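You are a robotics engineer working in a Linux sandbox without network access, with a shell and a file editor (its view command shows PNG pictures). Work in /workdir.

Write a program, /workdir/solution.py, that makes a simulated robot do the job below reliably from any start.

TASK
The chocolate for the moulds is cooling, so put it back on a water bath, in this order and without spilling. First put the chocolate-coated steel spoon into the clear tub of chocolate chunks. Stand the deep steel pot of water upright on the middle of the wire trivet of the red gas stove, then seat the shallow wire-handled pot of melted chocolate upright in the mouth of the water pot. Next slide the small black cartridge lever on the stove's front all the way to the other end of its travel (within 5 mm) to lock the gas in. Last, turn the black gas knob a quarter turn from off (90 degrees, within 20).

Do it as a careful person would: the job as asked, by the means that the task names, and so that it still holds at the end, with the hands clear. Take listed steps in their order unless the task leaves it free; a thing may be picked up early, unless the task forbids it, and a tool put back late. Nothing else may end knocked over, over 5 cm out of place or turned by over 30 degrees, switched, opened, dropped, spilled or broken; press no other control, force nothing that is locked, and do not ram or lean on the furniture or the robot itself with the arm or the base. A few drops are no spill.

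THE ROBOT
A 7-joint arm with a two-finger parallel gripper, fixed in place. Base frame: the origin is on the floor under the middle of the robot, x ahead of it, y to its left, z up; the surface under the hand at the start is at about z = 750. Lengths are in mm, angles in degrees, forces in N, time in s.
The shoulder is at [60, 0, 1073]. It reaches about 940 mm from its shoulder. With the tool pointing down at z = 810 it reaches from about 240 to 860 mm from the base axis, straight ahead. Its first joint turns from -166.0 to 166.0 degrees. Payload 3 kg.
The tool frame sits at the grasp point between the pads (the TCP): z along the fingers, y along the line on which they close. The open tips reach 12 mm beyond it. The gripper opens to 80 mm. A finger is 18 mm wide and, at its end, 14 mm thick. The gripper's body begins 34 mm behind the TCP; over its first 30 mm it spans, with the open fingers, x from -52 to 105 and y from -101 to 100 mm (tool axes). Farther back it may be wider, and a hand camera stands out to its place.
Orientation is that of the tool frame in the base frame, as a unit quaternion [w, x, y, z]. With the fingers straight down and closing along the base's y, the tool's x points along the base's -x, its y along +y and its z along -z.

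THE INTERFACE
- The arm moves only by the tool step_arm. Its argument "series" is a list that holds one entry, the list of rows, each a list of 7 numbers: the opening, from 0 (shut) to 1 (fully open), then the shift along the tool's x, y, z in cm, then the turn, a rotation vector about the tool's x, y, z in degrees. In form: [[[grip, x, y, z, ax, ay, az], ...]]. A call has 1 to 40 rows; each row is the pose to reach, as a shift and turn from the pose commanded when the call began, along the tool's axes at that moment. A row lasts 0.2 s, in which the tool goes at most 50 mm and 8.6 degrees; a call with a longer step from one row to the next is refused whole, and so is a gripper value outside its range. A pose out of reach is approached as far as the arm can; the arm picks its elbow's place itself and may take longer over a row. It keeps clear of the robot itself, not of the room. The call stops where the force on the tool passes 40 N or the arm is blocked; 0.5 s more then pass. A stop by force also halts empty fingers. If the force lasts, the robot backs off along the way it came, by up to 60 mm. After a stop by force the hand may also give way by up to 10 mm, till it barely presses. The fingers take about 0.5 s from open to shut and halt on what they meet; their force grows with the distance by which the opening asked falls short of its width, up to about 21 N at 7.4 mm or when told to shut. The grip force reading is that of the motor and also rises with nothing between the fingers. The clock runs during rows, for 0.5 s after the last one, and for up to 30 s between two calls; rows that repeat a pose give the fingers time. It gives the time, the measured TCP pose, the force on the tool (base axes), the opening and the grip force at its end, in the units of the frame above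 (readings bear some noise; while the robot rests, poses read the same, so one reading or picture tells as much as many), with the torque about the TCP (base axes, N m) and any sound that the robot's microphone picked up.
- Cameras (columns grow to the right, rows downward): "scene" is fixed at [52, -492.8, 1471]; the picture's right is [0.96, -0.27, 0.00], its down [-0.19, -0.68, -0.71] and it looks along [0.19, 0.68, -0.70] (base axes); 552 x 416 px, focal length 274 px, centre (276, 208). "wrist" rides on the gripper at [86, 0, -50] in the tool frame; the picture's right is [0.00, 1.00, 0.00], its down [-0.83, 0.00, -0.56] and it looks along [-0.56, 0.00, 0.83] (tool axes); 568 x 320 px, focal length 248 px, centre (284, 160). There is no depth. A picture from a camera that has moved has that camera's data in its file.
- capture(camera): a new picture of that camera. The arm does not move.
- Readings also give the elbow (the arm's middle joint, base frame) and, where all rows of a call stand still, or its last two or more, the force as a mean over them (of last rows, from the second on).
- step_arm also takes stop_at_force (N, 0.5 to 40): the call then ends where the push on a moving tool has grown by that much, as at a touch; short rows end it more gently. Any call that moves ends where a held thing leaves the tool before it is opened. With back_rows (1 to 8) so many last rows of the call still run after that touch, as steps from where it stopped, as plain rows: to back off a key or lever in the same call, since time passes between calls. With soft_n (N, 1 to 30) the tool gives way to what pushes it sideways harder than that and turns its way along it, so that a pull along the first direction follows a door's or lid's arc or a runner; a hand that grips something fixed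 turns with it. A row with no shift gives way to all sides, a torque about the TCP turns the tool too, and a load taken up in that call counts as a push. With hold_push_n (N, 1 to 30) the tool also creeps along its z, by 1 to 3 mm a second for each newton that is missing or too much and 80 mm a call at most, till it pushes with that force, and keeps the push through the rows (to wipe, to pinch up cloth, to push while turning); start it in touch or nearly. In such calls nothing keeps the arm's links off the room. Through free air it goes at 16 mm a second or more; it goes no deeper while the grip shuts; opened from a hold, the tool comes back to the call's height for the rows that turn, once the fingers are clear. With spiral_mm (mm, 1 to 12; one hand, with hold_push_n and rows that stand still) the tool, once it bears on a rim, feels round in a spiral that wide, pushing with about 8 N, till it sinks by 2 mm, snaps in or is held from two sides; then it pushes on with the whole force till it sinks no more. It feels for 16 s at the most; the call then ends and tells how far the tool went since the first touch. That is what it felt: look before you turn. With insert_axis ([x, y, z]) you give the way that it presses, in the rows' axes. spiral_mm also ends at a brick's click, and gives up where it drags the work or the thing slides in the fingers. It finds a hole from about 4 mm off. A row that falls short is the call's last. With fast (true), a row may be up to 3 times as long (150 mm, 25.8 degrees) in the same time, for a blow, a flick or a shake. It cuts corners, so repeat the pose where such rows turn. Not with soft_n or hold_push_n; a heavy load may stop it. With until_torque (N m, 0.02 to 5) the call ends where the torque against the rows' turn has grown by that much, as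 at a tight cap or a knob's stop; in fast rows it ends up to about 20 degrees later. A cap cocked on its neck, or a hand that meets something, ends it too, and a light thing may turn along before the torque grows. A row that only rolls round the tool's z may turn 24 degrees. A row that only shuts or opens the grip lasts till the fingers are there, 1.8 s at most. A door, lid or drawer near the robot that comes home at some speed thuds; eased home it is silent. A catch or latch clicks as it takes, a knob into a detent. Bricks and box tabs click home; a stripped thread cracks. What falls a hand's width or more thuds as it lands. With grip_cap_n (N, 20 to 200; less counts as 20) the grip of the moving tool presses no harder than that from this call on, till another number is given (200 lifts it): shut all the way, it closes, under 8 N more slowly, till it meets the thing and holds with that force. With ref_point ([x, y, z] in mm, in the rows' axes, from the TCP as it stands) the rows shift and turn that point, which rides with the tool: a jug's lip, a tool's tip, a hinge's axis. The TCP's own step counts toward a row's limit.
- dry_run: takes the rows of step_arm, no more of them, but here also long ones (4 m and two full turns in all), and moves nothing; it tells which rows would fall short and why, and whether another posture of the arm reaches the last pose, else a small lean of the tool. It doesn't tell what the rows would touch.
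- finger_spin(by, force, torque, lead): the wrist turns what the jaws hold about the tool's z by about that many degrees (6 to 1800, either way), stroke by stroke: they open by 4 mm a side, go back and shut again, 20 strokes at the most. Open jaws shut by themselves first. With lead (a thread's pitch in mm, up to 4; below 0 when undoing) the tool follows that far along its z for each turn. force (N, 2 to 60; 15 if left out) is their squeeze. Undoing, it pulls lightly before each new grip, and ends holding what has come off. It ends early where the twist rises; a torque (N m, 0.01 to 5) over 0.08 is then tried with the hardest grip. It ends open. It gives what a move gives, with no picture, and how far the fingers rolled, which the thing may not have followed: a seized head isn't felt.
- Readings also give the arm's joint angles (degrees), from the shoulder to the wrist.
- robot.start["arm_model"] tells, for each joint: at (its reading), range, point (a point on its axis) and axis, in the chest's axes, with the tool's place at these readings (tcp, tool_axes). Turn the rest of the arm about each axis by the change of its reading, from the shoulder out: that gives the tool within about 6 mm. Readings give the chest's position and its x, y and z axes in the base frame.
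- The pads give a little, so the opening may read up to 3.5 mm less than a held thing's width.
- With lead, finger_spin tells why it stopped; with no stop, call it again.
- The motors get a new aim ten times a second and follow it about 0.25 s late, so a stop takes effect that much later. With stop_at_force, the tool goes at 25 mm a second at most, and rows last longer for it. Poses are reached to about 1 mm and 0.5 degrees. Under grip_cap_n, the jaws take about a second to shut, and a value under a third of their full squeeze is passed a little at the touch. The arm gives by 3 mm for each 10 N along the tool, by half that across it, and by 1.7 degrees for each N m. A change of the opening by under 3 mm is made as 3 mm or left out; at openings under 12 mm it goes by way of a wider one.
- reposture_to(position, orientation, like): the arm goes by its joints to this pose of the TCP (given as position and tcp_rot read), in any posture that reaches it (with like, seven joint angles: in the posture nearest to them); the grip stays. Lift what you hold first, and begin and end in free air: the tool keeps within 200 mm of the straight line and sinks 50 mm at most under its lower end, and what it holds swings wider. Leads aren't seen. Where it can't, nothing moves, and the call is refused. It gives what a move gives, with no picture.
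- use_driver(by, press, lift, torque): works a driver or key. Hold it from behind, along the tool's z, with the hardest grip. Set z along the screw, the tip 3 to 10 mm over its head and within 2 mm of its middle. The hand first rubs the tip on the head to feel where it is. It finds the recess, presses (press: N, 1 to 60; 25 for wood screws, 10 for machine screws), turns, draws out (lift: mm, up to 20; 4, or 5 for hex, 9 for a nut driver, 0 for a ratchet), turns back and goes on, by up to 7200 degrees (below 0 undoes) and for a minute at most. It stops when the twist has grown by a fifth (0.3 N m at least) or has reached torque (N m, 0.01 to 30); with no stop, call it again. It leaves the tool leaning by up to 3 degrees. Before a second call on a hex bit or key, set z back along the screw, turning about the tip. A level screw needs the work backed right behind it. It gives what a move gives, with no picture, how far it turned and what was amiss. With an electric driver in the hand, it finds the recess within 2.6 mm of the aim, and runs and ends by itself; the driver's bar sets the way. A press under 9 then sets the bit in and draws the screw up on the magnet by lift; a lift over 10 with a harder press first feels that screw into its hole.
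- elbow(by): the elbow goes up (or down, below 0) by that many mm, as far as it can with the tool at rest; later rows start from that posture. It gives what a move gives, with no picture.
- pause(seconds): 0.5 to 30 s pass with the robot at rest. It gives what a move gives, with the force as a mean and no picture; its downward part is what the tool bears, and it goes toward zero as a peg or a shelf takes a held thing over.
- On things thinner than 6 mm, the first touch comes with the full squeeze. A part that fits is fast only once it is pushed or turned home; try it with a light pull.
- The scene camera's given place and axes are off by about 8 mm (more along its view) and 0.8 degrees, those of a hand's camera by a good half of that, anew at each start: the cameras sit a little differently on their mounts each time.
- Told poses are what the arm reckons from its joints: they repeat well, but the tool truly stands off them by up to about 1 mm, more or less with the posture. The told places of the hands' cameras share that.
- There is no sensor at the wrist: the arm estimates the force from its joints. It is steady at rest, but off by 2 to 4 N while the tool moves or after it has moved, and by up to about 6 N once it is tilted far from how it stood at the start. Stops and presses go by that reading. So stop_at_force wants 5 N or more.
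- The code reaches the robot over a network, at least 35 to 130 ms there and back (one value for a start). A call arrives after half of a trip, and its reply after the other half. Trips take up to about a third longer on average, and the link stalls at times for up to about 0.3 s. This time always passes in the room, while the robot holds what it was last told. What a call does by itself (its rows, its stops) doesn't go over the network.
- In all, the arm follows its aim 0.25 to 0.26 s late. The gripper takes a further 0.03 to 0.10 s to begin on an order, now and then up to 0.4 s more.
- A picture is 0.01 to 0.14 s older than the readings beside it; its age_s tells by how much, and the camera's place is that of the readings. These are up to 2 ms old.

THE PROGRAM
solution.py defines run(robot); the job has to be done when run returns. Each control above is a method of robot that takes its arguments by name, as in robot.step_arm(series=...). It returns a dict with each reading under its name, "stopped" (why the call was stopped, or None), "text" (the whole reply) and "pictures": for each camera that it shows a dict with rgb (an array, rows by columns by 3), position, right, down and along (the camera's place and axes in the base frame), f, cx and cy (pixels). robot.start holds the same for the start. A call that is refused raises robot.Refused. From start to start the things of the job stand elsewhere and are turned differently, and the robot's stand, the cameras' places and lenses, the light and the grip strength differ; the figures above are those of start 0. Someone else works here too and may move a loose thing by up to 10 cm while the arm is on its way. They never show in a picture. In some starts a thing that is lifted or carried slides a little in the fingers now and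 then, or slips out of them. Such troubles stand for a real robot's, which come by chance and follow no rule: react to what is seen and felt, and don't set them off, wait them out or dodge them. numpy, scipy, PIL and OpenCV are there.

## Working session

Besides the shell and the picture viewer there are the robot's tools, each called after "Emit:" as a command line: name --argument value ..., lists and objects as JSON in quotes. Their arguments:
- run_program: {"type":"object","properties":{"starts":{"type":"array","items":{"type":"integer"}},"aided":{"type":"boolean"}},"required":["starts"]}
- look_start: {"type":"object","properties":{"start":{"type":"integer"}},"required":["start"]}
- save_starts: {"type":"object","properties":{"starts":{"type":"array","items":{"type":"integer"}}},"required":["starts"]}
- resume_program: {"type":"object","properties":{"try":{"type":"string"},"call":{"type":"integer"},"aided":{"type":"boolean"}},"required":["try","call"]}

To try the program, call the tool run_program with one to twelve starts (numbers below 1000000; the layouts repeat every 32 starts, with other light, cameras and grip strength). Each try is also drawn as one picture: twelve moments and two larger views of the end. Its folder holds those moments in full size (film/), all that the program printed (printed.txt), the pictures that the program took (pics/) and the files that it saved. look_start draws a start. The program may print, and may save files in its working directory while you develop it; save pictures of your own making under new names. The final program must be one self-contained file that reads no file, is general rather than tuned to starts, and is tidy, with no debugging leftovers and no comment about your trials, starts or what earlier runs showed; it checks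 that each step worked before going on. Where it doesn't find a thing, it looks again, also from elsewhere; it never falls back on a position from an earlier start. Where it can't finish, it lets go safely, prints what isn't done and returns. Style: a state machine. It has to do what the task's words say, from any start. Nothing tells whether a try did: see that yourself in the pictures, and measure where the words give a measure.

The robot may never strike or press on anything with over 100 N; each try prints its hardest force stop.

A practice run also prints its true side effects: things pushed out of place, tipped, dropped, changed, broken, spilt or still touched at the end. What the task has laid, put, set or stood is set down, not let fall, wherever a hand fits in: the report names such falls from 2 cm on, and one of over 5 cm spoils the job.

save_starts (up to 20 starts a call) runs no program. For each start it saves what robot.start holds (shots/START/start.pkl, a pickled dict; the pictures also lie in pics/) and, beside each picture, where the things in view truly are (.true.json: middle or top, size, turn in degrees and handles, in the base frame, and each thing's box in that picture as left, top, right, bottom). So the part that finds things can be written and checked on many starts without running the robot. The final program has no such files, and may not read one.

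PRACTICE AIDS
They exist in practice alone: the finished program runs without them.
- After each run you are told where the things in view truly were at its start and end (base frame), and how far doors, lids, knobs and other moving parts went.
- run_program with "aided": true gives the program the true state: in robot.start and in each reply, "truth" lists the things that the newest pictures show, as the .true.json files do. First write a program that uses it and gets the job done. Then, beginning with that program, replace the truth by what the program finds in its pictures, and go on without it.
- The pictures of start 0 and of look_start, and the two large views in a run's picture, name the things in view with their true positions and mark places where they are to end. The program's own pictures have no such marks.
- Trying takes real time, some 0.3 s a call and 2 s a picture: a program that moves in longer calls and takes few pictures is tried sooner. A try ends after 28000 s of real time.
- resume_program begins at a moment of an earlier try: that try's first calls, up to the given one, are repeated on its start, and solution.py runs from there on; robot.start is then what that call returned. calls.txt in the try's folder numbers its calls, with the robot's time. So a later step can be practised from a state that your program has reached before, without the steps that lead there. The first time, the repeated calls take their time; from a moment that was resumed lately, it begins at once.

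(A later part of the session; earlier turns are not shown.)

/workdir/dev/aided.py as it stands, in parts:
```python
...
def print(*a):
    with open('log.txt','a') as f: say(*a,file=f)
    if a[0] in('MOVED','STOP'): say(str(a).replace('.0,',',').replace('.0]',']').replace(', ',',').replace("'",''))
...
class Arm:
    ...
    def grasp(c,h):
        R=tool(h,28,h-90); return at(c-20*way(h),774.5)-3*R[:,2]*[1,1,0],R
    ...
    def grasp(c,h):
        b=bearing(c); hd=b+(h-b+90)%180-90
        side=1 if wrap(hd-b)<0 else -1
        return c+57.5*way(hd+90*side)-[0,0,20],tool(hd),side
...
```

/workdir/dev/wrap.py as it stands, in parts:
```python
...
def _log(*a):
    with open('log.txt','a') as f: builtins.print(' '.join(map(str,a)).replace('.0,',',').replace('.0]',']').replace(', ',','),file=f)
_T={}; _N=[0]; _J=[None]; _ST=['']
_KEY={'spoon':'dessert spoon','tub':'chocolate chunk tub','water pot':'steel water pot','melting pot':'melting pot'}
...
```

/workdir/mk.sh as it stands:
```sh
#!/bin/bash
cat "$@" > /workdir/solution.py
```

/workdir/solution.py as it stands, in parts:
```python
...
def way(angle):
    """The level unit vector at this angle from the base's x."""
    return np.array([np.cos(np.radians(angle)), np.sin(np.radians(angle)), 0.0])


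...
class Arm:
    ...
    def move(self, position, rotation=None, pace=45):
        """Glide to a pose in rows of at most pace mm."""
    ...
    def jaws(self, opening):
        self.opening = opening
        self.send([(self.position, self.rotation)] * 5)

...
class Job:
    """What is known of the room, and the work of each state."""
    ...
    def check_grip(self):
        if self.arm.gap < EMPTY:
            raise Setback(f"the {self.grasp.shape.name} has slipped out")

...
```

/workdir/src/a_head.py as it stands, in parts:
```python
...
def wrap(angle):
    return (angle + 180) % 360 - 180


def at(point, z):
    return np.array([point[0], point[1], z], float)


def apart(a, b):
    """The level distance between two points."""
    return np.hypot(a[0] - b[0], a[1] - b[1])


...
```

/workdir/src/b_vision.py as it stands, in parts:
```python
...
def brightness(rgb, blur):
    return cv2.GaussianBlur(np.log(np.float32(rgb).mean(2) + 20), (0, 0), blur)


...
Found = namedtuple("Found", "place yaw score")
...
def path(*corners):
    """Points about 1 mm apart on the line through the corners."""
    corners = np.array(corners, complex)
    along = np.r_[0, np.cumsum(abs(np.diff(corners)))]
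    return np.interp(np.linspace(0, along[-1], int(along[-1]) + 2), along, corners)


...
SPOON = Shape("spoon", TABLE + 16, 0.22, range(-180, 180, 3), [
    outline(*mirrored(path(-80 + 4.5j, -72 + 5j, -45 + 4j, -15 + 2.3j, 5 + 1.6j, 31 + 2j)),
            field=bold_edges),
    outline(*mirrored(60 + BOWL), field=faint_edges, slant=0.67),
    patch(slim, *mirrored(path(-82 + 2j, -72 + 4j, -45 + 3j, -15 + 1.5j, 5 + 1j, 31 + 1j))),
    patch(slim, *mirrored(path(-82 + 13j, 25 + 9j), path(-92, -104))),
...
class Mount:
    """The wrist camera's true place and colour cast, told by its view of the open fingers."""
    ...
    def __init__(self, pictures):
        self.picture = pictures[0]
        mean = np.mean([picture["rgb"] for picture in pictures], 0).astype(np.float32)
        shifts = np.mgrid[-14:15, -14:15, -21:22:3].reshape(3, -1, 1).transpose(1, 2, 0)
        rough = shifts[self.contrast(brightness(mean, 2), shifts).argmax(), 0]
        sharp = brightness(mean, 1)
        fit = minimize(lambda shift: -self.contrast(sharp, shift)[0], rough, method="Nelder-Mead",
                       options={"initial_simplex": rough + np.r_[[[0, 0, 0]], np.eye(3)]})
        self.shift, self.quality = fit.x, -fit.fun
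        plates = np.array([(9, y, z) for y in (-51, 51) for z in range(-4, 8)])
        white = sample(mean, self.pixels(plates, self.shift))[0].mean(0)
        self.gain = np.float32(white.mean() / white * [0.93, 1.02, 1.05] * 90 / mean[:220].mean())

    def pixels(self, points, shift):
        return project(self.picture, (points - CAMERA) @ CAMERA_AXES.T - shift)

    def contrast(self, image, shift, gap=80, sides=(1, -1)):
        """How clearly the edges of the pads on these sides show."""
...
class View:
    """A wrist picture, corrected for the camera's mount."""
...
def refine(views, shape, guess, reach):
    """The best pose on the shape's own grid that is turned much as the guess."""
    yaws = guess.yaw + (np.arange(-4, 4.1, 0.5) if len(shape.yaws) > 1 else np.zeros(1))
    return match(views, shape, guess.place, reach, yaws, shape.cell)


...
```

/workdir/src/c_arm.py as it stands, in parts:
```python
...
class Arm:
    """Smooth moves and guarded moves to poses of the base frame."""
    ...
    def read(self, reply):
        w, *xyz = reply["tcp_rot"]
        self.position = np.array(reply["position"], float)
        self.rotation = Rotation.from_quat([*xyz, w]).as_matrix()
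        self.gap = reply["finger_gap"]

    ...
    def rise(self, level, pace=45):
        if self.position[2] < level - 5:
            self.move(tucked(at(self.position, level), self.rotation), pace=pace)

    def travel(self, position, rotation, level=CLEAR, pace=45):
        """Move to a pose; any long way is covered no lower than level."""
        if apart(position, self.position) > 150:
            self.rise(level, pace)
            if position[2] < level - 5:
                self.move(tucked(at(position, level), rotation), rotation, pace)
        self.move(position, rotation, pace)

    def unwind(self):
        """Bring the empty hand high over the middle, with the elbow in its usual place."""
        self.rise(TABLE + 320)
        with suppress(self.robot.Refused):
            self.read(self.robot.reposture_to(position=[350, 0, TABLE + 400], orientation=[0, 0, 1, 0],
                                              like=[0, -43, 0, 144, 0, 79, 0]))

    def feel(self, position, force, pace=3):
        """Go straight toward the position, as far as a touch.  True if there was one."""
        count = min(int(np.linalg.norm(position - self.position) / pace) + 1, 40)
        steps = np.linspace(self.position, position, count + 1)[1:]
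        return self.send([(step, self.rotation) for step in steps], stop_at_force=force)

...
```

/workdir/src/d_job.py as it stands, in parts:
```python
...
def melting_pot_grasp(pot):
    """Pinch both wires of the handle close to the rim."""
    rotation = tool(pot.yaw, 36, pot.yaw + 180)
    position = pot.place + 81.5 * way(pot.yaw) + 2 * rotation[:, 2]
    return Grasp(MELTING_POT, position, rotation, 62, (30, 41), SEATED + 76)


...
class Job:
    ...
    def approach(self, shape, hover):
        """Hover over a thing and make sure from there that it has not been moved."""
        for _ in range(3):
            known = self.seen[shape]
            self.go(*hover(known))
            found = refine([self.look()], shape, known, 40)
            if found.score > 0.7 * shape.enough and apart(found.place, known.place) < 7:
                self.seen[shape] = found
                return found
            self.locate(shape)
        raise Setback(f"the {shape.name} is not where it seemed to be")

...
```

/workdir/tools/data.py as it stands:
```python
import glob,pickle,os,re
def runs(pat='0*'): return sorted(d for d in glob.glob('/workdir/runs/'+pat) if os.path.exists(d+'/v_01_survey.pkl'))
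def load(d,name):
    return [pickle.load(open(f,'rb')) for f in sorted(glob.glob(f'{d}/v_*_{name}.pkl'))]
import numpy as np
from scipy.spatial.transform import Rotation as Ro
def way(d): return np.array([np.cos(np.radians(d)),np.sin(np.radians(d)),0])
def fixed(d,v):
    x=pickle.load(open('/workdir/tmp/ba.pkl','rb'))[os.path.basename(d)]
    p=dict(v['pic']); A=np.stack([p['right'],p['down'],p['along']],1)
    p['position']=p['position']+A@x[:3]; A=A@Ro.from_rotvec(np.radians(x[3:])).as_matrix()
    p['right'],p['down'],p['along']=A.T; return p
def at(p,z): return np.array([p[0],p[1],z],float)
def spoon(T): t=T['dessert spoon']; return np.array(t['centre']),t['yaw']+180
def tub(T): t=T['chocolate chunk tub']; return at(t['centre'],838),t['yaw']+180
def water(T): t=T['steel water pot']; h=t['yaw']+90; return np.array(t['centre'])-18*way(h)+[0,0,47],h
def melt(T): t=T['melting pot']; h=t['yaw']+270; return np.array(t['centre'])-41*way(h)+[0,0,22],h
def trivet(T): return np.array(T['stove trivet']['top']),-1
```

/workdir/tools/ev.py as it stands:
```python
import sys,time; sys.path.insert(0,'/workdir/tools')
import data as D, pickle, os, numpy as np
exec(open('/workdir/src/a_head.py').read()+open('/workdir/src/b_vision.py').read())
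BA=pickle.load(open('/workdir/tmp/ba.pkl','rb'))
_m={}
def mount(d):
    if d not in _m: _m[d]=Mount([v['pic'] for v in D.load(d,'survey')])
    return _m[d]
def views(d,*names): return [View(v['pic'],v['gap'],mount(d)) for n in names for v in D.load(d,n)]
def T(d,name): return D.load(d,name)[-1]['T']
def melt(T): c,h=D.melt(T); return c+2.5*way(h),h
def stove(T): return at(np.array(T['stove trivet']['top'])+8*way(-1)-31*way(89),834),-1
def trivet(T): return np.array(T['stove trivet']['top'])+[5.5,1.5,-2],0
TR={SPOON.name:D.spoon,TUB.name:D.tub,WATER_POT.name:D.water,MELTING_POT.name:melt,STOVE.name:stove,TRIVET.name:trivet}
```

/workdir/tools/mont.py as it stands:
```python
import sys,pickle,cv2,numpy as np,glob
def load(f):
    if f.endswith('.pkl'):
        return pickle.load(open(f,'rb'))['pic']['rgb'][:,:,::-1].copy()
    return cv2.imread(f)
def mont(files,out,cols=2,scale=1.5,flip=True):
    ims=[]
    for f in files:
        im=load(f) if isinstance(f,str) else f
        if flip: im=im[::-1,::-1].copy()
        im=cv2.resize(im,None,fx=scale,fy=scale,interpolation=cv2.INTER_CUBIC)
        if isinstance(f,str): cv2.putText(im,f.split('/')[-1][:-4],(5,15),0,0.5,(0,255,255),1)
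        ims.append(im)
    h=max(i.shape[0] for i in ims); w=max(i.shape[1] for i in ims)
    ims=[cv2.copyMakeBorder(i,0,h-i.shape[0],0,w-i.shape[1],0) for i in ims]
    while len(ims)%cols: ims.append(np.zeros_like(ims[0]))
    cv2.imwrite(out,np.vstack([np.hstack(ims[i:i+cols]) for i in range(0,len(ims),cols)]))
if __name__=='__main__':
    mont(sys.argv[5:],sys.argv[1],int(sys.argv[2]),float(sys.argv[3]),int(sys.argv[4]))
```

View /workdir/tmp/m.png

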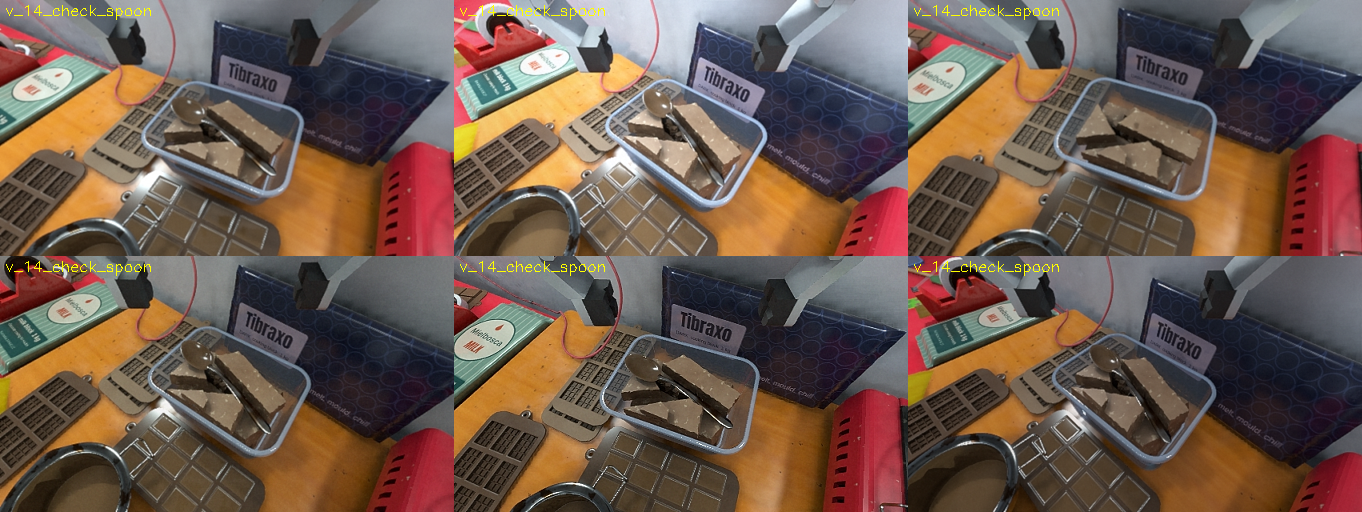

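```bash
cd /workdir && cat > dev/faults.py <<'EOF'

# ======================= staged faults (practice only) =======================
_done=set(); _rng=np.random.default_rng(1)
_lift=Job.lift
def _lift2(job):
    n=job.grasp.shape.name
    if 'drop' in FAULTS and n not in _done:
        _done.add(n); a=job.arm
        a.move(a.position+(30+25*(a.position[0]*7%1))*Z,pace=6); a.jaws(a.gap+8); a.jaws(0); _log('FAULT dropped',n,_T[_KEY[n]]['centre'],_T[_KEY[n]]['yaw'],_T[_KEY[n]]['tilt'])
        job.check_grip()
    _lift(job)
Job.lift=_lift2
_appr=Job.approach
def _appr2(job,shape,hover):
    if 'stale' in FAULTS and ('s',shape.name) not in _done:
        _done.add(('s',shape.name)); k=job.seen[shape]; r=np.random.default_rng(int(job.arm.position[0]*10))
        d=r.uniform(15,100)*way(r.uniform(0,360)); _log('FAULT stale',shape.name,d.round())
        job.seen[shape]=k._replace(place=k.place+d,yaw=k.yaw+r.uniform(-20,20))
    return _appr(job,shape,hover)
Job.approach=_appr2
EOF
(cat src/*.py dev/wrap.py; echo "FAULTS=('drop','stale')"; cat dev/faults.py) > solution.py
```

```text
(no output)
```

Emit:
run_program --starts '[3009,3010,3011,3012]' --aided true

```text
start 3009: the program ran to its end; ended at 336 s after 157 calls; force stops 0; side effects: none; picture: runs/024_start3009/film.png
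truly, at the start (base frame, mm): dessert spoon middle [628.0, -1.0, 764.0], turned -89.0 degrees; chocolate chunk tub middle [844.0, 246.0, 794.0], turned -84.0 degrees; steel water pot middle [345.0, -133.0, 797.0], turned -52.0 degrees; stove trivet top [806.0, -99.0, 865.0], turned -90.0 degrees; melting pot middle [588.0, 293.0, 784.0], turned -100.0 degrees; water bath top [330.0, -145.0, 790.0], turned -30.0 degrees; cartridge lever middle [669.0, -263.0, 818.0], slid to 0.0 (shut 0.0, open 34.0); gas knob middle [669.0, -207.0, 798.0], turned to 0.0 degrees (shut 0.0, open 170.0); filled mould middle [589.0, 125.0, 753.0], turned 2.0 degrees
truly, at the end (base frame, mm): dessert spoon middle [628.0, -5.0, 765.0], turned -79.0 degrees; chocolate chunk tub middle [844.0, 246.0, 794.0], turned -84.0 degrees; steel water pot middle [345.0, -133.0, 797.0], turned -52.0 degrees; stove trivet top [806.0, -99.0, 865.0], turned -90.0 degrees; melting pot middle [588.0, 293.0, 784.0], turned -100.0 degrees; water bath top [330.0, -145.0, 790.0], turned -30.0 degrees; cartridge lever middle [669.0, -263.0, 818.0], slid to 0.0 (shut 0.0, open 34.0); gas knob middle [669.0, -207.0, 798.0], turned to 0.0 degrees (shut 0.0, open 170.0)
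truly, parts that move: cartridge lever slides from 0 (shut) to 34 (open) mm: 0 at the start, 0 to 0 on the way, 0 at the end; gas knob turns from 0 (shut) to 170 (open) degrees: 0 at the start, 0 to 0 on the way, 0 at the end; cartridge cover turns from 0 (shut) to 100 (open) degrees: -0 at the start, -0 to -0 on the way, -0 at the end
take_spoon: the spoon has slipped out
take_spoon: the spoon is not where it seemed to be
take_spoon: the spoon is not where it seemed to be
take_spoon: the spoon is not where it seemed to be
take_spoon: the spoon is not where it seemed to be
Not done: the spoon in the tub, the water pot on the trivet, the melting pot in the water pot, the cartridge locked, the gas knob turned, the hand drawn back.

start 3010: the program ran to its end; ended at 421 s after 217 calls; force stops 0; side effects: something was spilt; picture: runs/024_start3010/film.png
truly, at the start (base frame, mm): dessert spoon middle [628.0, 99.0, 764.0], turned -89.0 degrees; chocolate chunk tub middle [844.0, 346.0, 794.0], turned -84.0 degrees; steel water pot middle [327.0, 138.0, 797.0], turned 12.0 degrees; stove trivet top [806.0, 1.0, 865.0], turned -90.0 degrees; melting pot middle [588.0, 393.0, 784.0], turned -100.0 degrees; water bath top [331.0, 120.0, 790.0], turned 34.0 degrees; cartridge lever middle [669.0, -163.0, 818.0], slid to 0.0 (shut 0.0, open 34.0); gas knob middle [669.0, -107.0, 798.0], turned to 0.0 degrees (shut 0.0, open 170.0); chopping board middle [608.0, -75.0, 754.0], turned -93.0 degrees; wire trivet middle [812.0, 9.0, 853.0], turned -90.0 degrees
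truly, at the end (base frame, mm): dessert spoon middle [839.0, 348.0, 825.0], turned -96.0 degrees; chocolate chunk tub middle [844.0, 346.0, 794.0], turned -84.0 degrees; steel water pot middle [809.0, -14.0, 912.0], turned -178.0 degrees; melting pot middle [773.0, 25.0, 947.0], turned -120.0 degrees; cartridge lever middle [669.0, -163.0, 784.0], slid to 34.0 (shut 0.0, open 34.0); gas knob middle [669.0, -107.0, 798.0], turned to 89.8 degrees (shut 0.0, open 170.0); chopping board middle [608.0, -75.0, 754.0], turned -93.0 degrees; cartridge cover middle [816.0, -160.0, 832.0], turned to -0.0 degrees (shut 0.0, open 100.0); foil wrapper middle [668.0, -327.0, 751.0], its own corners [[619.0, -319.0, 751.0], [647.0, -372.0, 751.0], [717.0, -335.0, 750.0], [689.0, -282.0, 751.0]], 100% lying open; wire trivet middle [812.0, 10.0, 853.0], turned -90.0 degrees; foil wrapper middle [671.0, -333.0, 751.0], its own corners [[621.0, -337.0, 751.0], [661.0, -382.0, 751.0], [721.0, -329.0, 751.0], [681.0, -284.0, 751.0]], 100% lying open; foil wrapper middle [674.0, -335.0, 751.0], its own corners [[624.0, -333.0, 751.0], [658.0, -382.0, 751.0], [724.0, -337.0, 751.0], [690.0, -288.0, 751.0]], 100% lying open; portable gas stove middle [810.0, -27.0, 806.0], turned -91.0 degrees; label sheet middle [703.0, -366.0, 750.0], its own corners [[501.0, -222.0, 750.0], [507.0, -519.0, 751.0], [905.0, -510.0, 750.0], [899.0, -213.0, 750.0]], 100% lying open; filled mould middle [587.0, 224.0, 753.0], turned 1.0 degrees
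truly, parts that move: cartridge lever slides from 0 (shut) to 34 (open) mm: 0 at the start, 0 to 34 on the way, 34 at the end; gas knob turns from 0 (shut) to 170 (open) degrees: 0 at the start, 0 to 89.8 on the way, 89.8 at the end; cartridge cover turns from 0 (shut) to 100 (open) degrees: -0 at the start, -0 to -0 on the way, -0 at the end
take_spoon: the spoon has slipped out
take_melting_pot: the melting pot has slipped out
Done.

start 3011: the program ran to its end; ended at 313 s after 159 calls; force stops 0; side effects: none; picture: runs/024_start3011/film.png
truly, at the start (base frame, mm): dessert spoon middle [628.0, 149.0, 764.0], turned -89.0 degrees; chocolate chunk tub middle [844.0, 396.0, 794.0], turned -84.0 degrees; steel water pot middle [406.0, -97.0, 797.0], turned -115.0 degrees; stove trivet top [806.0, 51.0, 865.0], turned -90.0 degrees; melting pot middle [588.0, 443.0, 784.0], turned -100.0 degrees; water bath top [389.0, -89.0, 790.0], turned -93.0 degrees; cartridge lever middle [669.0, -113.0, 818.0], slid to 0.0 (shut 0.0, open 34.0); gas knob middle [669.0, -57.0, 798.0], turned to 0.0 degrees (shut 0.0, open 170.0); chopping board middle [608.0, -25.0, 754.0], turned -93.0 degrees
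truly, at the end (base frame, mm): dessert spoon middle [631.0, 148.0, 766.0], turned -75.0 degrees; chocolate chunk tub middle [844.0, 396.0, 794.0], turned -84.0 degrees; steel water pot middle [406.0, -97.0, 797.0], turned -115.0 degrees; stove trivet top [806.0, 51.0, 865.0], turned -90.0 degrees; melting pot middle [588.0, 443.0, 784.0], turned -100.0 degrees; water bath top [389.0, -89.0, 790.0], turned -93.0 degrees; cartridge lever middle [669.0, -113.0, 818.0], slid to 0.0 (shut 0.0, open 34.0); gas knob middle [669.0, -57.0, 798.0], turned to 0.0 degrees (shut 0.0, open 170.0)
truly, parts that move: cartridge lever slides from 0 (shut) to 34 (open) mm: 0 at the start, 0 to 0 on the way, 0 at the end; gas knob turns from 0 (shut) to 170 (open) degrees: 0 at the start, 0 to 0 on the way, 0 at the end; cartridge cover turns from 0 (shut) to 100 (open) degrees: -0 at the start, -0 to -0 on the way, -0 at the end
take_spoon: the spoon has slipped out
take_spoon: the spoon is not where it seemed to be
take_spoon: the spoon is not where it seemed to be
take_spoon: the spoon is not where it seemed to be
take_spoon: the spoon is not where it seemed to be
Not done: the spoon in the tub, the water pot on the trivet, the melting pot in the water pot, the cartridge locked, the gas knob turned, the hand drawn back.

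start 3012: the program ran to its end; ended at 333 s after 160 calls; force stops 0; side effects: none; picture: runs/024_start3012/film.png
truly, at the start (base frame, mm): dessert spoon middle [678.0, 49.0, 764.0], turned -89.0 degrees; chocolate chunk tub middle [894.0, 295.0, 794.0], turned -85.0 degrees; steel water pot middle [307.0, -123.0, 797.0], turned 73.0 degrees; stove trivet top [856.0, -49.0, 865.0], turned -90.0 degrees; melting pot middle [639.0, 342.0, 784.0], turned -100.0 degrees; cartridge lever middle [719.0, -213.0, 818.0], slid to 0.0 (shut 0.0, open 34.0); gas knob middle [719.0, -157.0, 798.0], turned to 0.0 degrees (shut 0.0, open 170.0); chopping board middle [658.0, -125.0, 754.0], turned -93.0 degrees
truly, at the end (base frame, mm): dessert spoon middle [678.0, 49.0, 764.0], turned -89.0 degrees; chocolate chunk tub middle [894.0, 295.0, 794.0], turned -85.0 degrees; steel water pot middle [307.0, -123.0, 797.0], turned 73.0 degrees; stove trivet top [856.0, -49.0, 865.0], turned -90.0 degrees; melting pot middle [639.0, 342.0, 784.0], turned -100.0 degrees; water bath top [325.0, -128.0, 790.0], turned 95.0 degrees; cartridge lever middle [719.0, -213.0, 818.0], slid to 0.0 (shut 0.0, open 34.0); gas knob middle [719.0, -157.0, 798.0], turned to 0.0 degrees (shut 0.0, open 170.0)
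truly, parts that move: cartridge lever slides from 0 (shut) to 34 (open) mm: 0 at the start, 0 to 0 on the way, 0 at the end; gas knob turns from 0 (shut) to 170 (open) degrees: 0 at the start, 0 to 0 on the way, 0 at the end; cartridge cover turns from 0 (shut) to 100 (open) degrees: -0 at the start, -0 to -0 on the way, -0 at the end
take_spoon: the spoon is not where it seemed to be
take_spoon: the spoon is not where it seemed to be
take_spoon: the spoon is not where it seemed to be
take_spoon: the spoon is not where it seemed to be
take_spoon: the spoon is not where it seemed to be
Not done: the spoon in the tub, the water pot on the trivet, the melting pot in the water pot, the cartridge locked, the gas knob turned, the hand drawn back.
```

```bash
cd /workdir && for s in 3012 3009 3011; do echo $s; grep "match spoon\|FAULT\|SETBACK" runs/024_start$s/log.txt | head -14 | cut -c1-120; done; grep "FAULT\|SETBACK" runs/024_start3010/log.txt;  python3 tools/mont.py tmp/m.png 3 0.8 1 runs/024_start3012/v_1[0-5]_*.pkl runs/024_start3011/v_2[2-7]_*.pkl
```

```text
3012
    match spoon 5 reach 650 [676,58,766] 90.0 0.25
    match spoon 2 reach 130 [676,54,766] 93.0 0.29
    match spoon 2 reach 8 [676,54,766] 92.5 0.30
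FAULT stale spoon [ 34. -73.   0.]
    match spoon 1 reach 40 [675.9,21.1,766] 91.05583113926221 0.27
    match spoon 2 reach 130 [675.9,55.1,766] 93.0 0.39
    match spoon 2 reach 8 [675.9,55.1,766] 92.0 0.40
    match spoon 3 reach 130 [675.9,55.1,766] 93.0 0.41
    match spoon 3 reach 8 [675.9,55.1,766] 92.0 0.42
    match spoon 1 reach 40 [671.9,43.1,766] 90.0 0.38
    match spoon 2 reach 130 [675.9,55.1,766] 93.0 0.30
    match spoon 2 reach 8 [675.9,55.1,766] 92.5 0.31
    match spoon 1 reach 40 [671.9,43.1,766] 89.0 0.37
    match spoon 2 reach 130 [675.9,55.1,766] 93.0 0.31
3009
    match spoon 5 reach 650 [632,-2,766] 93.0 0.35
    match spoon 2 reach 130 [630,-2,766] 93.0 0.32
    match spoon 2 reach 8 [630,0,766] 92.0 0.34
FAULT stale spoon [ 67. -26.   0.]
    match spoon 1 reach 40 [656.6,-50.2,766] 104.09997211632066 0.09
    match spoon 2 reach 130 [628.6,-4.2,766] 90.0 0.39
    match spoon 2 reach 8 [628.6,-4.2,766] 90.0 0.39
    match spoon 3 reach 130 [628.6,-4.2,766] 90.0 0.39
    match spoon 3 reach 8 [628.6,-4.2,766] 90.0 0.39
    match spoon 1 reach 40 [626.6,-2.2,766] 89.5 0.37
FAULT dropped spoon [628,-5,765] -79.0 28
SETBACK the spoon has slipped out
    match spoon 2 reach 130 [635.2,-15.8,766] 96.0 0.39
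    match spoon 2 reach 8 [635.2,-13.8,766] 97.0 0.40
3011
    match spoon 5 reach 650 [626,144,766] 93.0 0.31
    match spoon 2 reach 130 [628,146,766] 93.0 0.34
    match spoon 2 reach 8 [628,146,766] 92.0 0.35
FAULT stale spoon [33. 89.  0.]
    match spoon 1 reach 40 [669.3,237.1,766] 70.05906556570186 0.05
    match spoon 2 reach 130 [627.3,149.1,766] 93.0 0.33
    match spoon 2 reach 8 [627.3,149.1,766] 93.5 0.33
    match spoon 3 reach 130 [627.3,149.1,766] 93.0 0.32
    match spoon 3 reach 8 [627.3,149.1,766] 92.5 0.32
    match spoon 1 reach 40 [627.3,147.1,766] 90.0 0.37
FAULT dropped spoon [631,148,766] -75.0 33
SETBACK the spoon has slipped out
    match spoon 2 reach 130 [636.2,141.3,766] 102.0 0.39
    match spoon 2 reach 8 [636.2,141.3,766] 102.5 0.39
FAULT stale spoon [ 87. -37.   0.]
FAULT dropped spoon [606,95,764] -80.0 16
SETBACK the spoon has slipped out
FAULT stale tub [80. 16.  0.]
FAULT stale water pot [49. 41.  0.]
FAULT stale melting pot [-30.  -2.   0.]
FAULT dropped melting pot [591,391,784] -99.0 0
SETBACK the melting pot has slipped out
```

View /workdir/tmp/m.png

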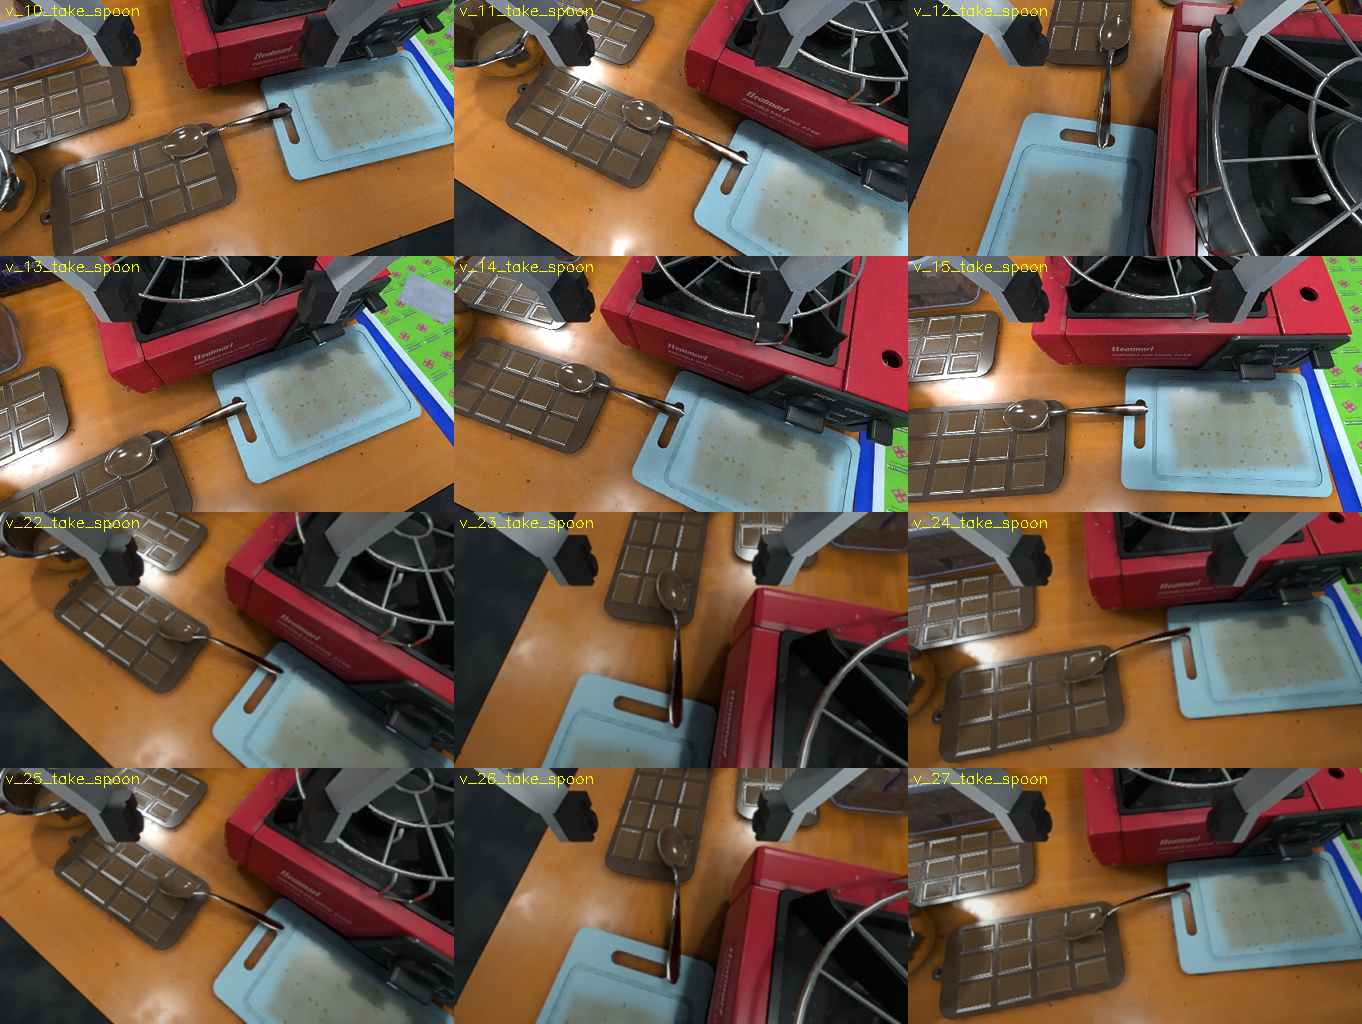

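```bash
cd /workdir && cat > tmp/t22.py <<'EOF'
exec(open('/workdir/tools/ev.py').read())
import glob
# collect (oblique pair, hover) triples
S=[]
for d in D.runs('01[47]*')+D.runs('02[34]*'):
    vs=D.load(d,'take_spoon'); last=None
    for i,v in enumerate(vs):
        c,h=D.spoon(v['T']); ah=-v['R'][:,0]; head=np.degrees(np.arctan2(ah[1],ah[0]))
        if i>=2 and abs(wrap(head-h))<12 and apart(v['p'],c)<25 and v['p'][2]<905:
            key=tuple(c)
            if key==last: continue
            last=key; S.append((d,[vs[i-2],vs[i-1]],v,c,h,v['T']['dessert spoon']['tilt']))
pickle.dump(S,open('tmp/spoons.pkl','wb'))
def err(f,c,h): e=f.place-c; return '%5.1f %5.1f %5.1f %.2f'%(e@way(h),e@way(h+90),wrap(f.yaw-h),f.score)
for d,ob,hv,c,h,t in S:
    m=mount(d); O=[View(v['pic'],v['gap'],m) for v in ob]; H=[View(hv['pic'],hv['gap'],m)]
    g=Found(at(c,SPOON.height)+[.7,.4,0],h,0)
    print(d[-13:],t,m.shift.round(1),'obl',err(refine(O,SPOON,g,16),c,h),'| hov',err(refine(H,SPOON,g,16),c,h),'| all',err(refine(O+H,SPOON,g,16),c,h))
EOF
python3 tmp/t22.py
```

```text
014_start2001 1 [-1.2 -3.4 -4.6] obl  -1.6  -2.7   1.5 0.32 | hov  -1.6   1.3  -1.0 0.41 | all  -1.6  -0.7   1.0 0.31
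017_start2027 1 [-0.6 -0.7  2.7] obl  -5.6  -0.6   1.5 0.37 | hov  -3.6  -0.6  -1.0 0.38 | all  -3.6  -0.6   1.0 0.36
017_start2042 1 [-0.8 -2.9  0.8] obl  -1.6  -2.7   1.0 0.34 | hov   0.4   1.3  -1.0 0.44 | all  -1.6  -0.7   1.0 0.34
017_start2043 1 [-1.2 -5.2  4.7] obl  -1.6  -2.7   1.5 0.37 | hov  -1.6   1.3  -1.0 0.44 | all  -1.6  -0.7   1.0 0.37
017_start2044 1 [  0.6   1.4 -10.9] obl  -1.6  -0.7   1.0 0.31 | hov  -3.6   1.4  -1.0 0.37 | all  -1.6  -0.7   1.0 0.31
017_start2045 1 [ 1.8  1.3 -4.7] obl   0.4  -0.7   1.0 0.34 | hov  -1.6   1.3  -1.0 0.40 | all  -1.6  -0.7   1.0 0.35
023_start2026 1 [ -6.2  -2.  -10.1] obl  -1.6  -0.7   1.5 0.32 | hov  -3.6   1.4  -1.0 0.41 | all  -1.6  -0.7   1.5 0.33
023_start2044 1 [  0.6   1.4 -10.9] obl   0.4  -0.7   1.0 0.32 | hov  -3.6   1.4  -1.0 0.37 | all  -1.6  -0.7   1.0 0.32
023_start2045 1 [ 1.7  1.3 -4.8] obl   0.4  -0.7   1.0 0.33 | hov  -1.6   1.3  -1.0 0.40 | all   0.4  -0.7   1.0 0.35
023_start3001 1 [ -2.2  -8.4 -10.1] obl   0.4  -0.7   1.5 0.30 | hov  -1.5   3.3  -1.0 0.41 | all  -1.6  -0.7   1.0 0.29
023_start3007 1 [ 3.9  0.7 -9.5] obl  -1.6  -0.7   1.0 0.37 | hov  -1.6   1.3  -1.0 0.38 | all  -1.6  -0.7   1.0 0.37
023_start3008 1 [-4.4 -2.5 -6.7] obl  -1.6  -2.7   1.5 0.35 | hov  -3.6   1.4  -1.0 0.37 | all  -1.6  -0.7   1.0 0.34
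024_start3009 1 [0.9 1.9 2. ] obl   0.4  -2.7  -0.5 0.40 | hov  -1.6   1.3  -1.5 0.38 | all  -1.6  -0.7  -1.0 0.37
024_start3009 28 [0.9 1.9 2. ] obl  -9.1  -7.1  -1.5 0.40 | hov  -0.1  -2.7   0.5 0.40 | all  -8.7  -5.1  -3.0 0.36
024_start3010 1 [-0.5  2.8 -2.3] obl  -1.6   1.3  -1.0 0.44 | hov  -3.6   1.4  -1.0 0.38 | all  -1.6   1.3  -1.0 0.41
024_start3010 15 [-0.5  2.8 -2.3] obl  -1.0   3.5   0.5 0.43 | hov  -3.3   1.9   0.5 0.37 | all  -3.3   1.9   0.5 0.40
024_start3011 1 [-3.3  5.4  0.1] obl  -1.6  -0.7   2.5 0.31 | hov  -3.6   1.4  -1.0 0.39 | all  -1.6   1.3  -1.0 0.33
024_start3011 33 [-3.3  5.4  0.1] obl  -6.6  -3.1  -2.5 0.40 | hov  -2.2  -2.2  -0.5 0.40 | all  -6.6  -3.1  -2.5 0.39
024_start3012 1 [-4.2  2.4  1.5] obl  -1.6  -0.7   1.0 0.44 | hov  -3.6   1.4  -1.0 0.37 | all  -1.6  -0.7   1.0 0.39
```

```bash
cd /workdir && cat > tmp/t23.py <<'EOF'
exec(open('/workdir/tools/ev.py').read())
import glob
for d in D.runs('01[47]*')+D.runs('02[34]*'):
    P=[v['pic'] for v in D.load(d,'survey')]
    a,b=Mount(P[:5]),Mount(P[:9])
    print(d[-13:],a.shift.round(1),'%.2f'%a.quality,b.shift.round(1),'%.2f'%b.quality,round(P[0]['f']), '<<<' if abs(a.shift-b.shift).max()>1.5 else '')
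EOF
python3 tmp/t23.py
```

```text
014_start2001 [-1.2 -3.3 -4.6] 0.35 [-1.2 -3.4 -4.6] 0.39 248 
017_start2026 [ -6.3  -1.9 -10.1] 0.35 [ -6.2  -2.  -10.1] 0.35 248 
017_start2027 [-0.6 -0.7  2.8] 0.32 [-0.6 -0.7  2.7] 0.36 248 
017_start2042 [-0.8 -2.9  0.8] 0.39 [-0.8 -2.9  0.8] 0.42 248 
017_start2043 [-1.2 -5.2  4.7] 0.32 [-1.2 -5.2  4.7] 0.33 248 
017_start2044 [  0.6   1.4 -10.9] 0.28 [  0.6   1.4 -10.9] 0.32 248 
017_start2045 [ 1.8  1.3 -4.8] 0.33 [ 1.8  1.3 -4.7] 0.34 248 
023_start2026 [ -6.2  -2.  -10.1] 0.35 [ -6.2  -2.  -10.1] 0.36 248 
023_start2044 [  0.6   1.3 -10.9] 0.27 [  0.6   1.4 -10.9] 0.31 248 
023_start2045 [ 1.7  1.3 -4.8] 0.33 [ 1.7  1.3 -4.8] 0.34 248 
023_start3001 [ -2.3  -8.4 -10.1] 0.33 [ -2.2  -8.4 -10.1] 0.35 248 
023_start3007 [ 3.9  0.7 -9.5] 0.39 [ 3.9  0.7 -9.5] 0.41 248 
023_start3008 [-4.4 -2.5 -6.7] 0.30 [-4.4 -2.5 -6.7] 0.33 248 
024_start3009 [0.9 1.9 2. ] 0.36 [0.9 1.9 2. ] 0.41 248 
024_start3010 [-0.5  2.8 -2.2] 0.33 [-0.5  2.8 -2.3] 0.36 248 
024_start3011 [-3.3  5.4  0.1] 0.31 [-3.3  5.4  0.1] 0.34 248 
024_start3012 [-0.2 -0.1 -5.6] 0.27 [-4.2  2.4  1.5] 0.39 248 <<<
```

```bash
cd /workdir && cat > tmp/t24.py <<'EOF'
exec(open('/workdir/tools/ev.py').read())
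d='/workdir/runs/024_start3012'
P=[v['pic'] for v in D.load(d,'survey')]
a,b=Mount(P[:5]),Mount(P[:9])
mean=np.mean([p['rgb'] for p in P[:5]],0)
for bl in (2,1.5,1):
    im=brightness(mean,bl); print(bl,a.contrast(im,a.shift),a.contrast(im,b.shift))
im=cv2.resize(mean[:,:,::-1].astype(np.uint8),None,fx=4,fy=4,interpolation=cv2.INTER_CUBIC)
edge = np.concatenate([np.linspace(x, y, 12) for x, y, _ in a.PAD_EDGES]); edge=np.r_[edge,edge*[1,-1,1]]
for m,c in ((a,(0,0,255)),(b,(0,255,0))):
    for p in (m.pixels(edge,m.shift)+.5)*4: cv2.circle(im,(int(p[0]),int(p[1])),2,c,-1)
cv2.imwrite('tmp/m.png',im[::-1,::-1][:480,380:1900])
EOF
python3 tmp/t24.py
```

```text
2 [0.19401304] [0.22896291]
1.5 [0.23127858] [0.28432372]
1 [0.27477077] [0.35587645]
```

View /workdir/tmp/m.png

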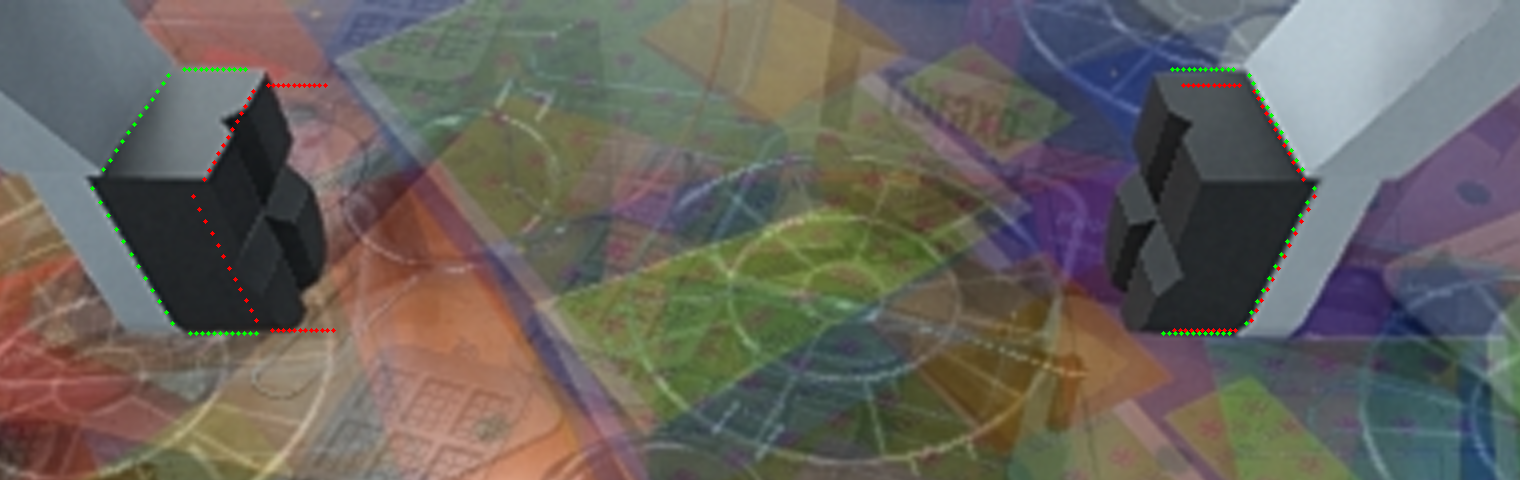

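```bash
cd /workdir && python3 - <<'EOF'
def sub(f,a,b):
    s=open(f).read(); assert s.count(a)==1,(f,a,s.count(a)); open(f,'w').write(s.replace(a,b))
V='src/b_vision.py'
s=open(V).read(); i=s.index("        shifts = np.mgrid[-14"); j=s.index("        plates = np.array(")
s=s[:i]+'''        soft, sharp, fits = brightness(mean, 2), brightness(mean, 1), []
        for depth in range(-21, 22, 2):
            shifts = np.mgrid[-14:15, -14:15, depth:depth + 1].reshape(3, -1, 1).transpose(1, 2, 0)
            rough = shifts[self.contrast(soft, shifts).argmax(), 0]
            fits.append(minimize(lambda shift: -self.contrast(sharp, shift)[0], rough, method="Nelder-Mead",
                                 options={"initial_simplex": rough + np.r_[[[0, 0, 0]], np.eye(3)]}))
        fit = min(fits, key=lambda fit: fit.fun)
        self.shift, self.quality = fit.x, -fit.fun
'''+s[j:]
open(V,'w').write(s)
EOF
cat > tmp/t23.py <<'EOF'
exec(open('/workdir/tools/ev.py').read())
import glob
_min=minimize; F=[]
def minimize(*a,**k):
    r=_min(*a,**k); F.append(r); return r
for d in D.runs('0*'):
    P=[v['pic'] for v in D.load(d,'survey')]; F.clear(); t=time.time()
    a=Mount(P[:5]); t=time.time()-t
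    other=[-f.fun for f in F if np.linalg.norm(f.x-a.shift)>3]; n=sum(np.linalg.norm(f.x-a.shift)<1 for f in F)
    ba=BA.get(os.path.basename(d))
    print(d[-13:],len(P[:5]),a.shift.round(1),'%.2f vs %.2f'%(a.quality,max(other)),n,'%.1fs'%t, '' if ba is None else ba[:3].round(1))
EOF
python3 tmp/t23.py
```

```text
ns/011_start0 2 [0.3 2.9 0.1] 0.34 vs 0.28 3 0.3s [ 0.3  3.9 -0.2]
ns/012_start1 2 [1.4 3.6 0.2] 0.36 vs 0.25 3 0.4s [ 1.6  3.3 -0.8]
ns/012_start2 2 [ 1.7  1.9 -1.4] 0.36 vs 0.27 2 0.4s [ 2.   2.6 -1. ]
ns/012_start3 2 [ 3.7 -0.4 -2.9] 0.35 vs 0.26 4 0.4s [ 5.  -1.2 -2.1]
ns/012_start4 2 [4.7 3.6 3.4] 0.33 vs 0.23 4 0.3s [5.8 4.  3.6]
ns/012_start5 2 [-2.5  0.8 -9.8] 0.32 vs 0.26 3 0.3s [-1.2  1.  -9.5]
ns/012_start6 2 [-1.2  1.3  2.4] 0.35 vs 0.29 2 0.3s [-0.5  1.4  2.4]
ns/012_start7 2 [3.7 3.9 6.2] 0.36 vs 0.25 3 0.3s [4.  4.3 6.4]
ns/012_start8 2 [ 0.6 -1.4  0.7] 0.33 vs 0.24 4 0.3s [ 1.6 -0.4 -0. ]
013_start1018 5 [-4.9  3.3 -4.7] 0.32 vs 0.21 4 0.3s [-4.4  2.2 -2.6]
/013_start109 5 [3.5 0.6 6.2] 0.37 vs 0.22 4 0.3s [ 3.3 -0.3  5.9]
013_start1119 5 [ 2.  -3.6  0.8] 0.31 vs 0.20 3 0.3s [ 1.9 -3.8  0.7]
013_start1220 5 [0.6 0.7 6.6] 0.33 vs 0.24 2 0.3s [1.1 0.9 5.8]
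/013_start210 5 [-2.9  2.6  8.7] 0.28 vs 0.24 3 0.4s [-2.4  1.8  9.3]
/013_start311 5 [ 3.5  4.  11.6] 0.40 vs 0.25 2 0.3s [ 3.6  4.5 11.4]
/013_start412 5 [3.  5.2 2.2] 0.35 vs 0.26 3 0.3s [3.2 5.6 1.6]
/013_start513 5 [4.1 2.7 3.1] 0.33 vs 0.23 4 0.3s [4.9 1.5 3.6]
/013_start614 5 [-1.3 -3.7  4.4] 0.33 vs 0.22 3 0.3s [-1.  -4.4  4.8]
/013_start715 5 [-2.8 -2.8  6.6] 0.32 vs 0.20 3 0.4s [-3.  -3.9  7.8]
/013_start816 5 [-0.8 -0.7  5.3] 0.42 vs 0.22 3 0.4s [-0.9 -0.9  5.2]
/013_start917 5 [ 0.2 -2.1 -3.3] 0.33 vs 0.22 3 0.4s [ 0.8 -0.9 -3.6]
014_start2001 5 [-1.2 -3.4 -4.6] 0.35 vs 0.24 4 0.4s 
017_start2026 5 [ -6.2  -2.  -10.1] 0.35 vs 0.24 4 0.4s 
017_start2027 5 [-0.6 -0.7  2.7] 0.32 vs 0.21 4 0.4s 
017_start2042 5 [-0.8 -2.9  0.8] 0.39 vs 0.24 3 0.4s 
017_start2043 5 [-1.2 -5.2  4.7] 0.32 vs 0.19 5 0.4s 
017_start2044 5 [  0.6   1.4 -10.9] 0.28 vs 0.22 4 0.4s 
017_start2045 5 [ 1.7  1.3 -4.7] 0.33 vs 0.21 4 0.3s 
022_start3005 3 [ 1.9 -2.5  5.4] 0.34 vs 0.19 3 0.4s 
022_start3006 3 [ 2.4 -1.5 -7. ] 0.26 vs 0.19 3 0.3s 
023_start2026 5 [ -6.2  -2.  -10.1] 0.35 vs 0.25 4 0.4s 
023_start2044 5 [  0.6   1.4 -10.9] 0.27 vs 0.22 4 0.4s 
023_start2045 5 [ 1.7  1.3 -4.7] 0.33 vs 0.21 4 0.3s 
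023_start3001 5 [ -2.2  -8.4 -10.1] 0.33 vs 0.24 3 0.4s 
023_start3007 5 [ 3.9  0.7 -9.5] 0.39 vs 0.24 6 0.4s 
023_start3008 5 [-4.4 -2.5 -6.7] 0.30 vs 0.22 4 0.4s 
024_start3009 5 [0.9 1.9 2. ] 0.36 vs 0.26 3 0.4s 
024_start3010 5 [-0.5  2.8 -2.3] 0.33 vs 0.23 4 0.4s 
024_start3011 5 [-3.3  5.3  0.1] 0.31 vs 0.22 3 0.3s 
024_start3012 5 [-4.2  2.4  1.5] 0.36 vs 0.27 3 0.4s 
```

```bash
cd /workdir && cat > tmp/t25.py <<'EOF'
exec(open('/workdir/tools/ev.py').read())
m=Mount.__new__(Mount)
def fit(P,mode):
    m.picture=P[0]; A=np.float32([p['rgb'] for p in P])
    base={'mean':A.mean(0),'max':A.max(0),'median':np.median(A,0),'mean+std':A.mean(0)+1.5*A.std(0)}[mode]
    soft,sharp,fits=brightness(base,2),brightness(base,1),[]
    for depth in range(-21, 22, 2):
        shifts = np.mgrid[-14:15, -14:15, depth:depth + 1].reshape(3, -1, 1).transpose(1, 2, 0)
        rough = shifts[m.contrast(soft, shifts).argmax(), 0]
        fits.append(minimize(lambda shift: -m.contrast(sharp, shift)[0], rough, method="Nelder-Mead",options={"initial_simplex": rough + np.r_[[[0, 0, 0]], np.eye(3)]}))
    f=min(fits,key=lambda f:f.fun)
    return f.x,-f.fun,max(-g.fun for g in fits if np.linalg.norm(g.x-f.x)>3)
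for mode in ('mean','max','mean+std'):
    R=[];E=[]
    for d in D.runs('0*'):
        P=[v['pic'] for v in D.load(d,'survey')][:5]
        if len(P)<5: continue
        x,q,o=fit(P,mode); R.append((q,q/o)); ba=BA.get(os.path.basename(d))
        if ba is not None: E.append(x-ba[:3])
    R=np.array(R); print(mode,'q min %.2f'%R[:,0].min(),'ratio',np.sort(R[:,1])[:6].round(2),'median %.2f'%np.median(R[:,1]),'err mean',np.mean(E,0).round(2),'sd',np.std(E,0).round(2))
EOF
python3 tmp/t25.py
```

```text
mean q min 0.27 ratio [1.15 1.26 1.29 1.3  1.32 1.33] median 1.45 err mean [-0.25  0.32 -0.18] sd [0.3  0.73 0.79]
max q min 0.27 ratio [1.22 1.25 1.31 1.31 1.32 1.32] median 1.37 err mean [-0.25  0.31 -0.11] sd [0.29 0.72 0.75]
mean+std q min 0.28 ratio [1.16 1.25 1.28 1.29 1.3  1.3 ] median 1.38 err mean [-0.26  0.32 -0.15] sd [0.29 0.72 0.77]
```

```bash
cd /workdir && python3 - <<'EOF'
def sub(f,a,b):
    s=open(f).read(); assert s.count(a)==1,(f,a,s.count(a)); open(f,'w').write(s.replace(a,b))
J='src/d_job.py'
sub(J,"known, 40)","known, 45)")
sub(J,"apart(found.place, known.place) < 7:","apart(found.place, known.place) < 17:")
EOF
cat > dev/lift.py <<'EOF'

def run(robot):
    arm = Arm(robot)
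    orig = robot.step_arm; T = {}
    def note(r):
        for t in r.get('truth') or []: T[t['name']] = t
    note(robot.start)
    class R:
        Refused = robot.Refused; reposture_to = robot.reposture_to
        def step_arm(s, **kw):
            r = orig(**kw); note(r); s.r = r
            return r
    arm.robot = rb = R()
    def pot():
        t = T['melting pot']; h = t['yaw'] + 270
        return Found(np.array(t['centre']) - 38.5 * way(h) + [0, 0, 22], h, 1)
    arm.unwind()
    for trial in range(7):
        out = []
        try:
            arm.opening = 62
            for _ in range(2):
                g = melting_pot_grasp(pot()); p = g.position
                arm.travel(p + 65 * Z, g.rotation)
            arm.feel(p, 8); arm.jaws(0); z0 = arm.position[2]
            for k in (30, 60, 90, 140, 240, 140, 60, 30):
                arm.move(at(p, z0 + k), pace=12)
                t = T['melting pot']; off = t['centre'][2] - arm.position[2]
                out.append(f'{off:.0f}/{t["tilt"]}')
            arm.feel(at(p, z0 - 5), 6)
        except Setback as e:
            out.append(f'{arm.position[2]-z0:.0f} {str(e)[:70]}')
        arm.jaws(62); arm.rise(arm.position[2] + 65, 12)
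        print(' '.join(out))
EOF
./mk.sh src/*.py dev/lift.py
```

```text
(no output)
```

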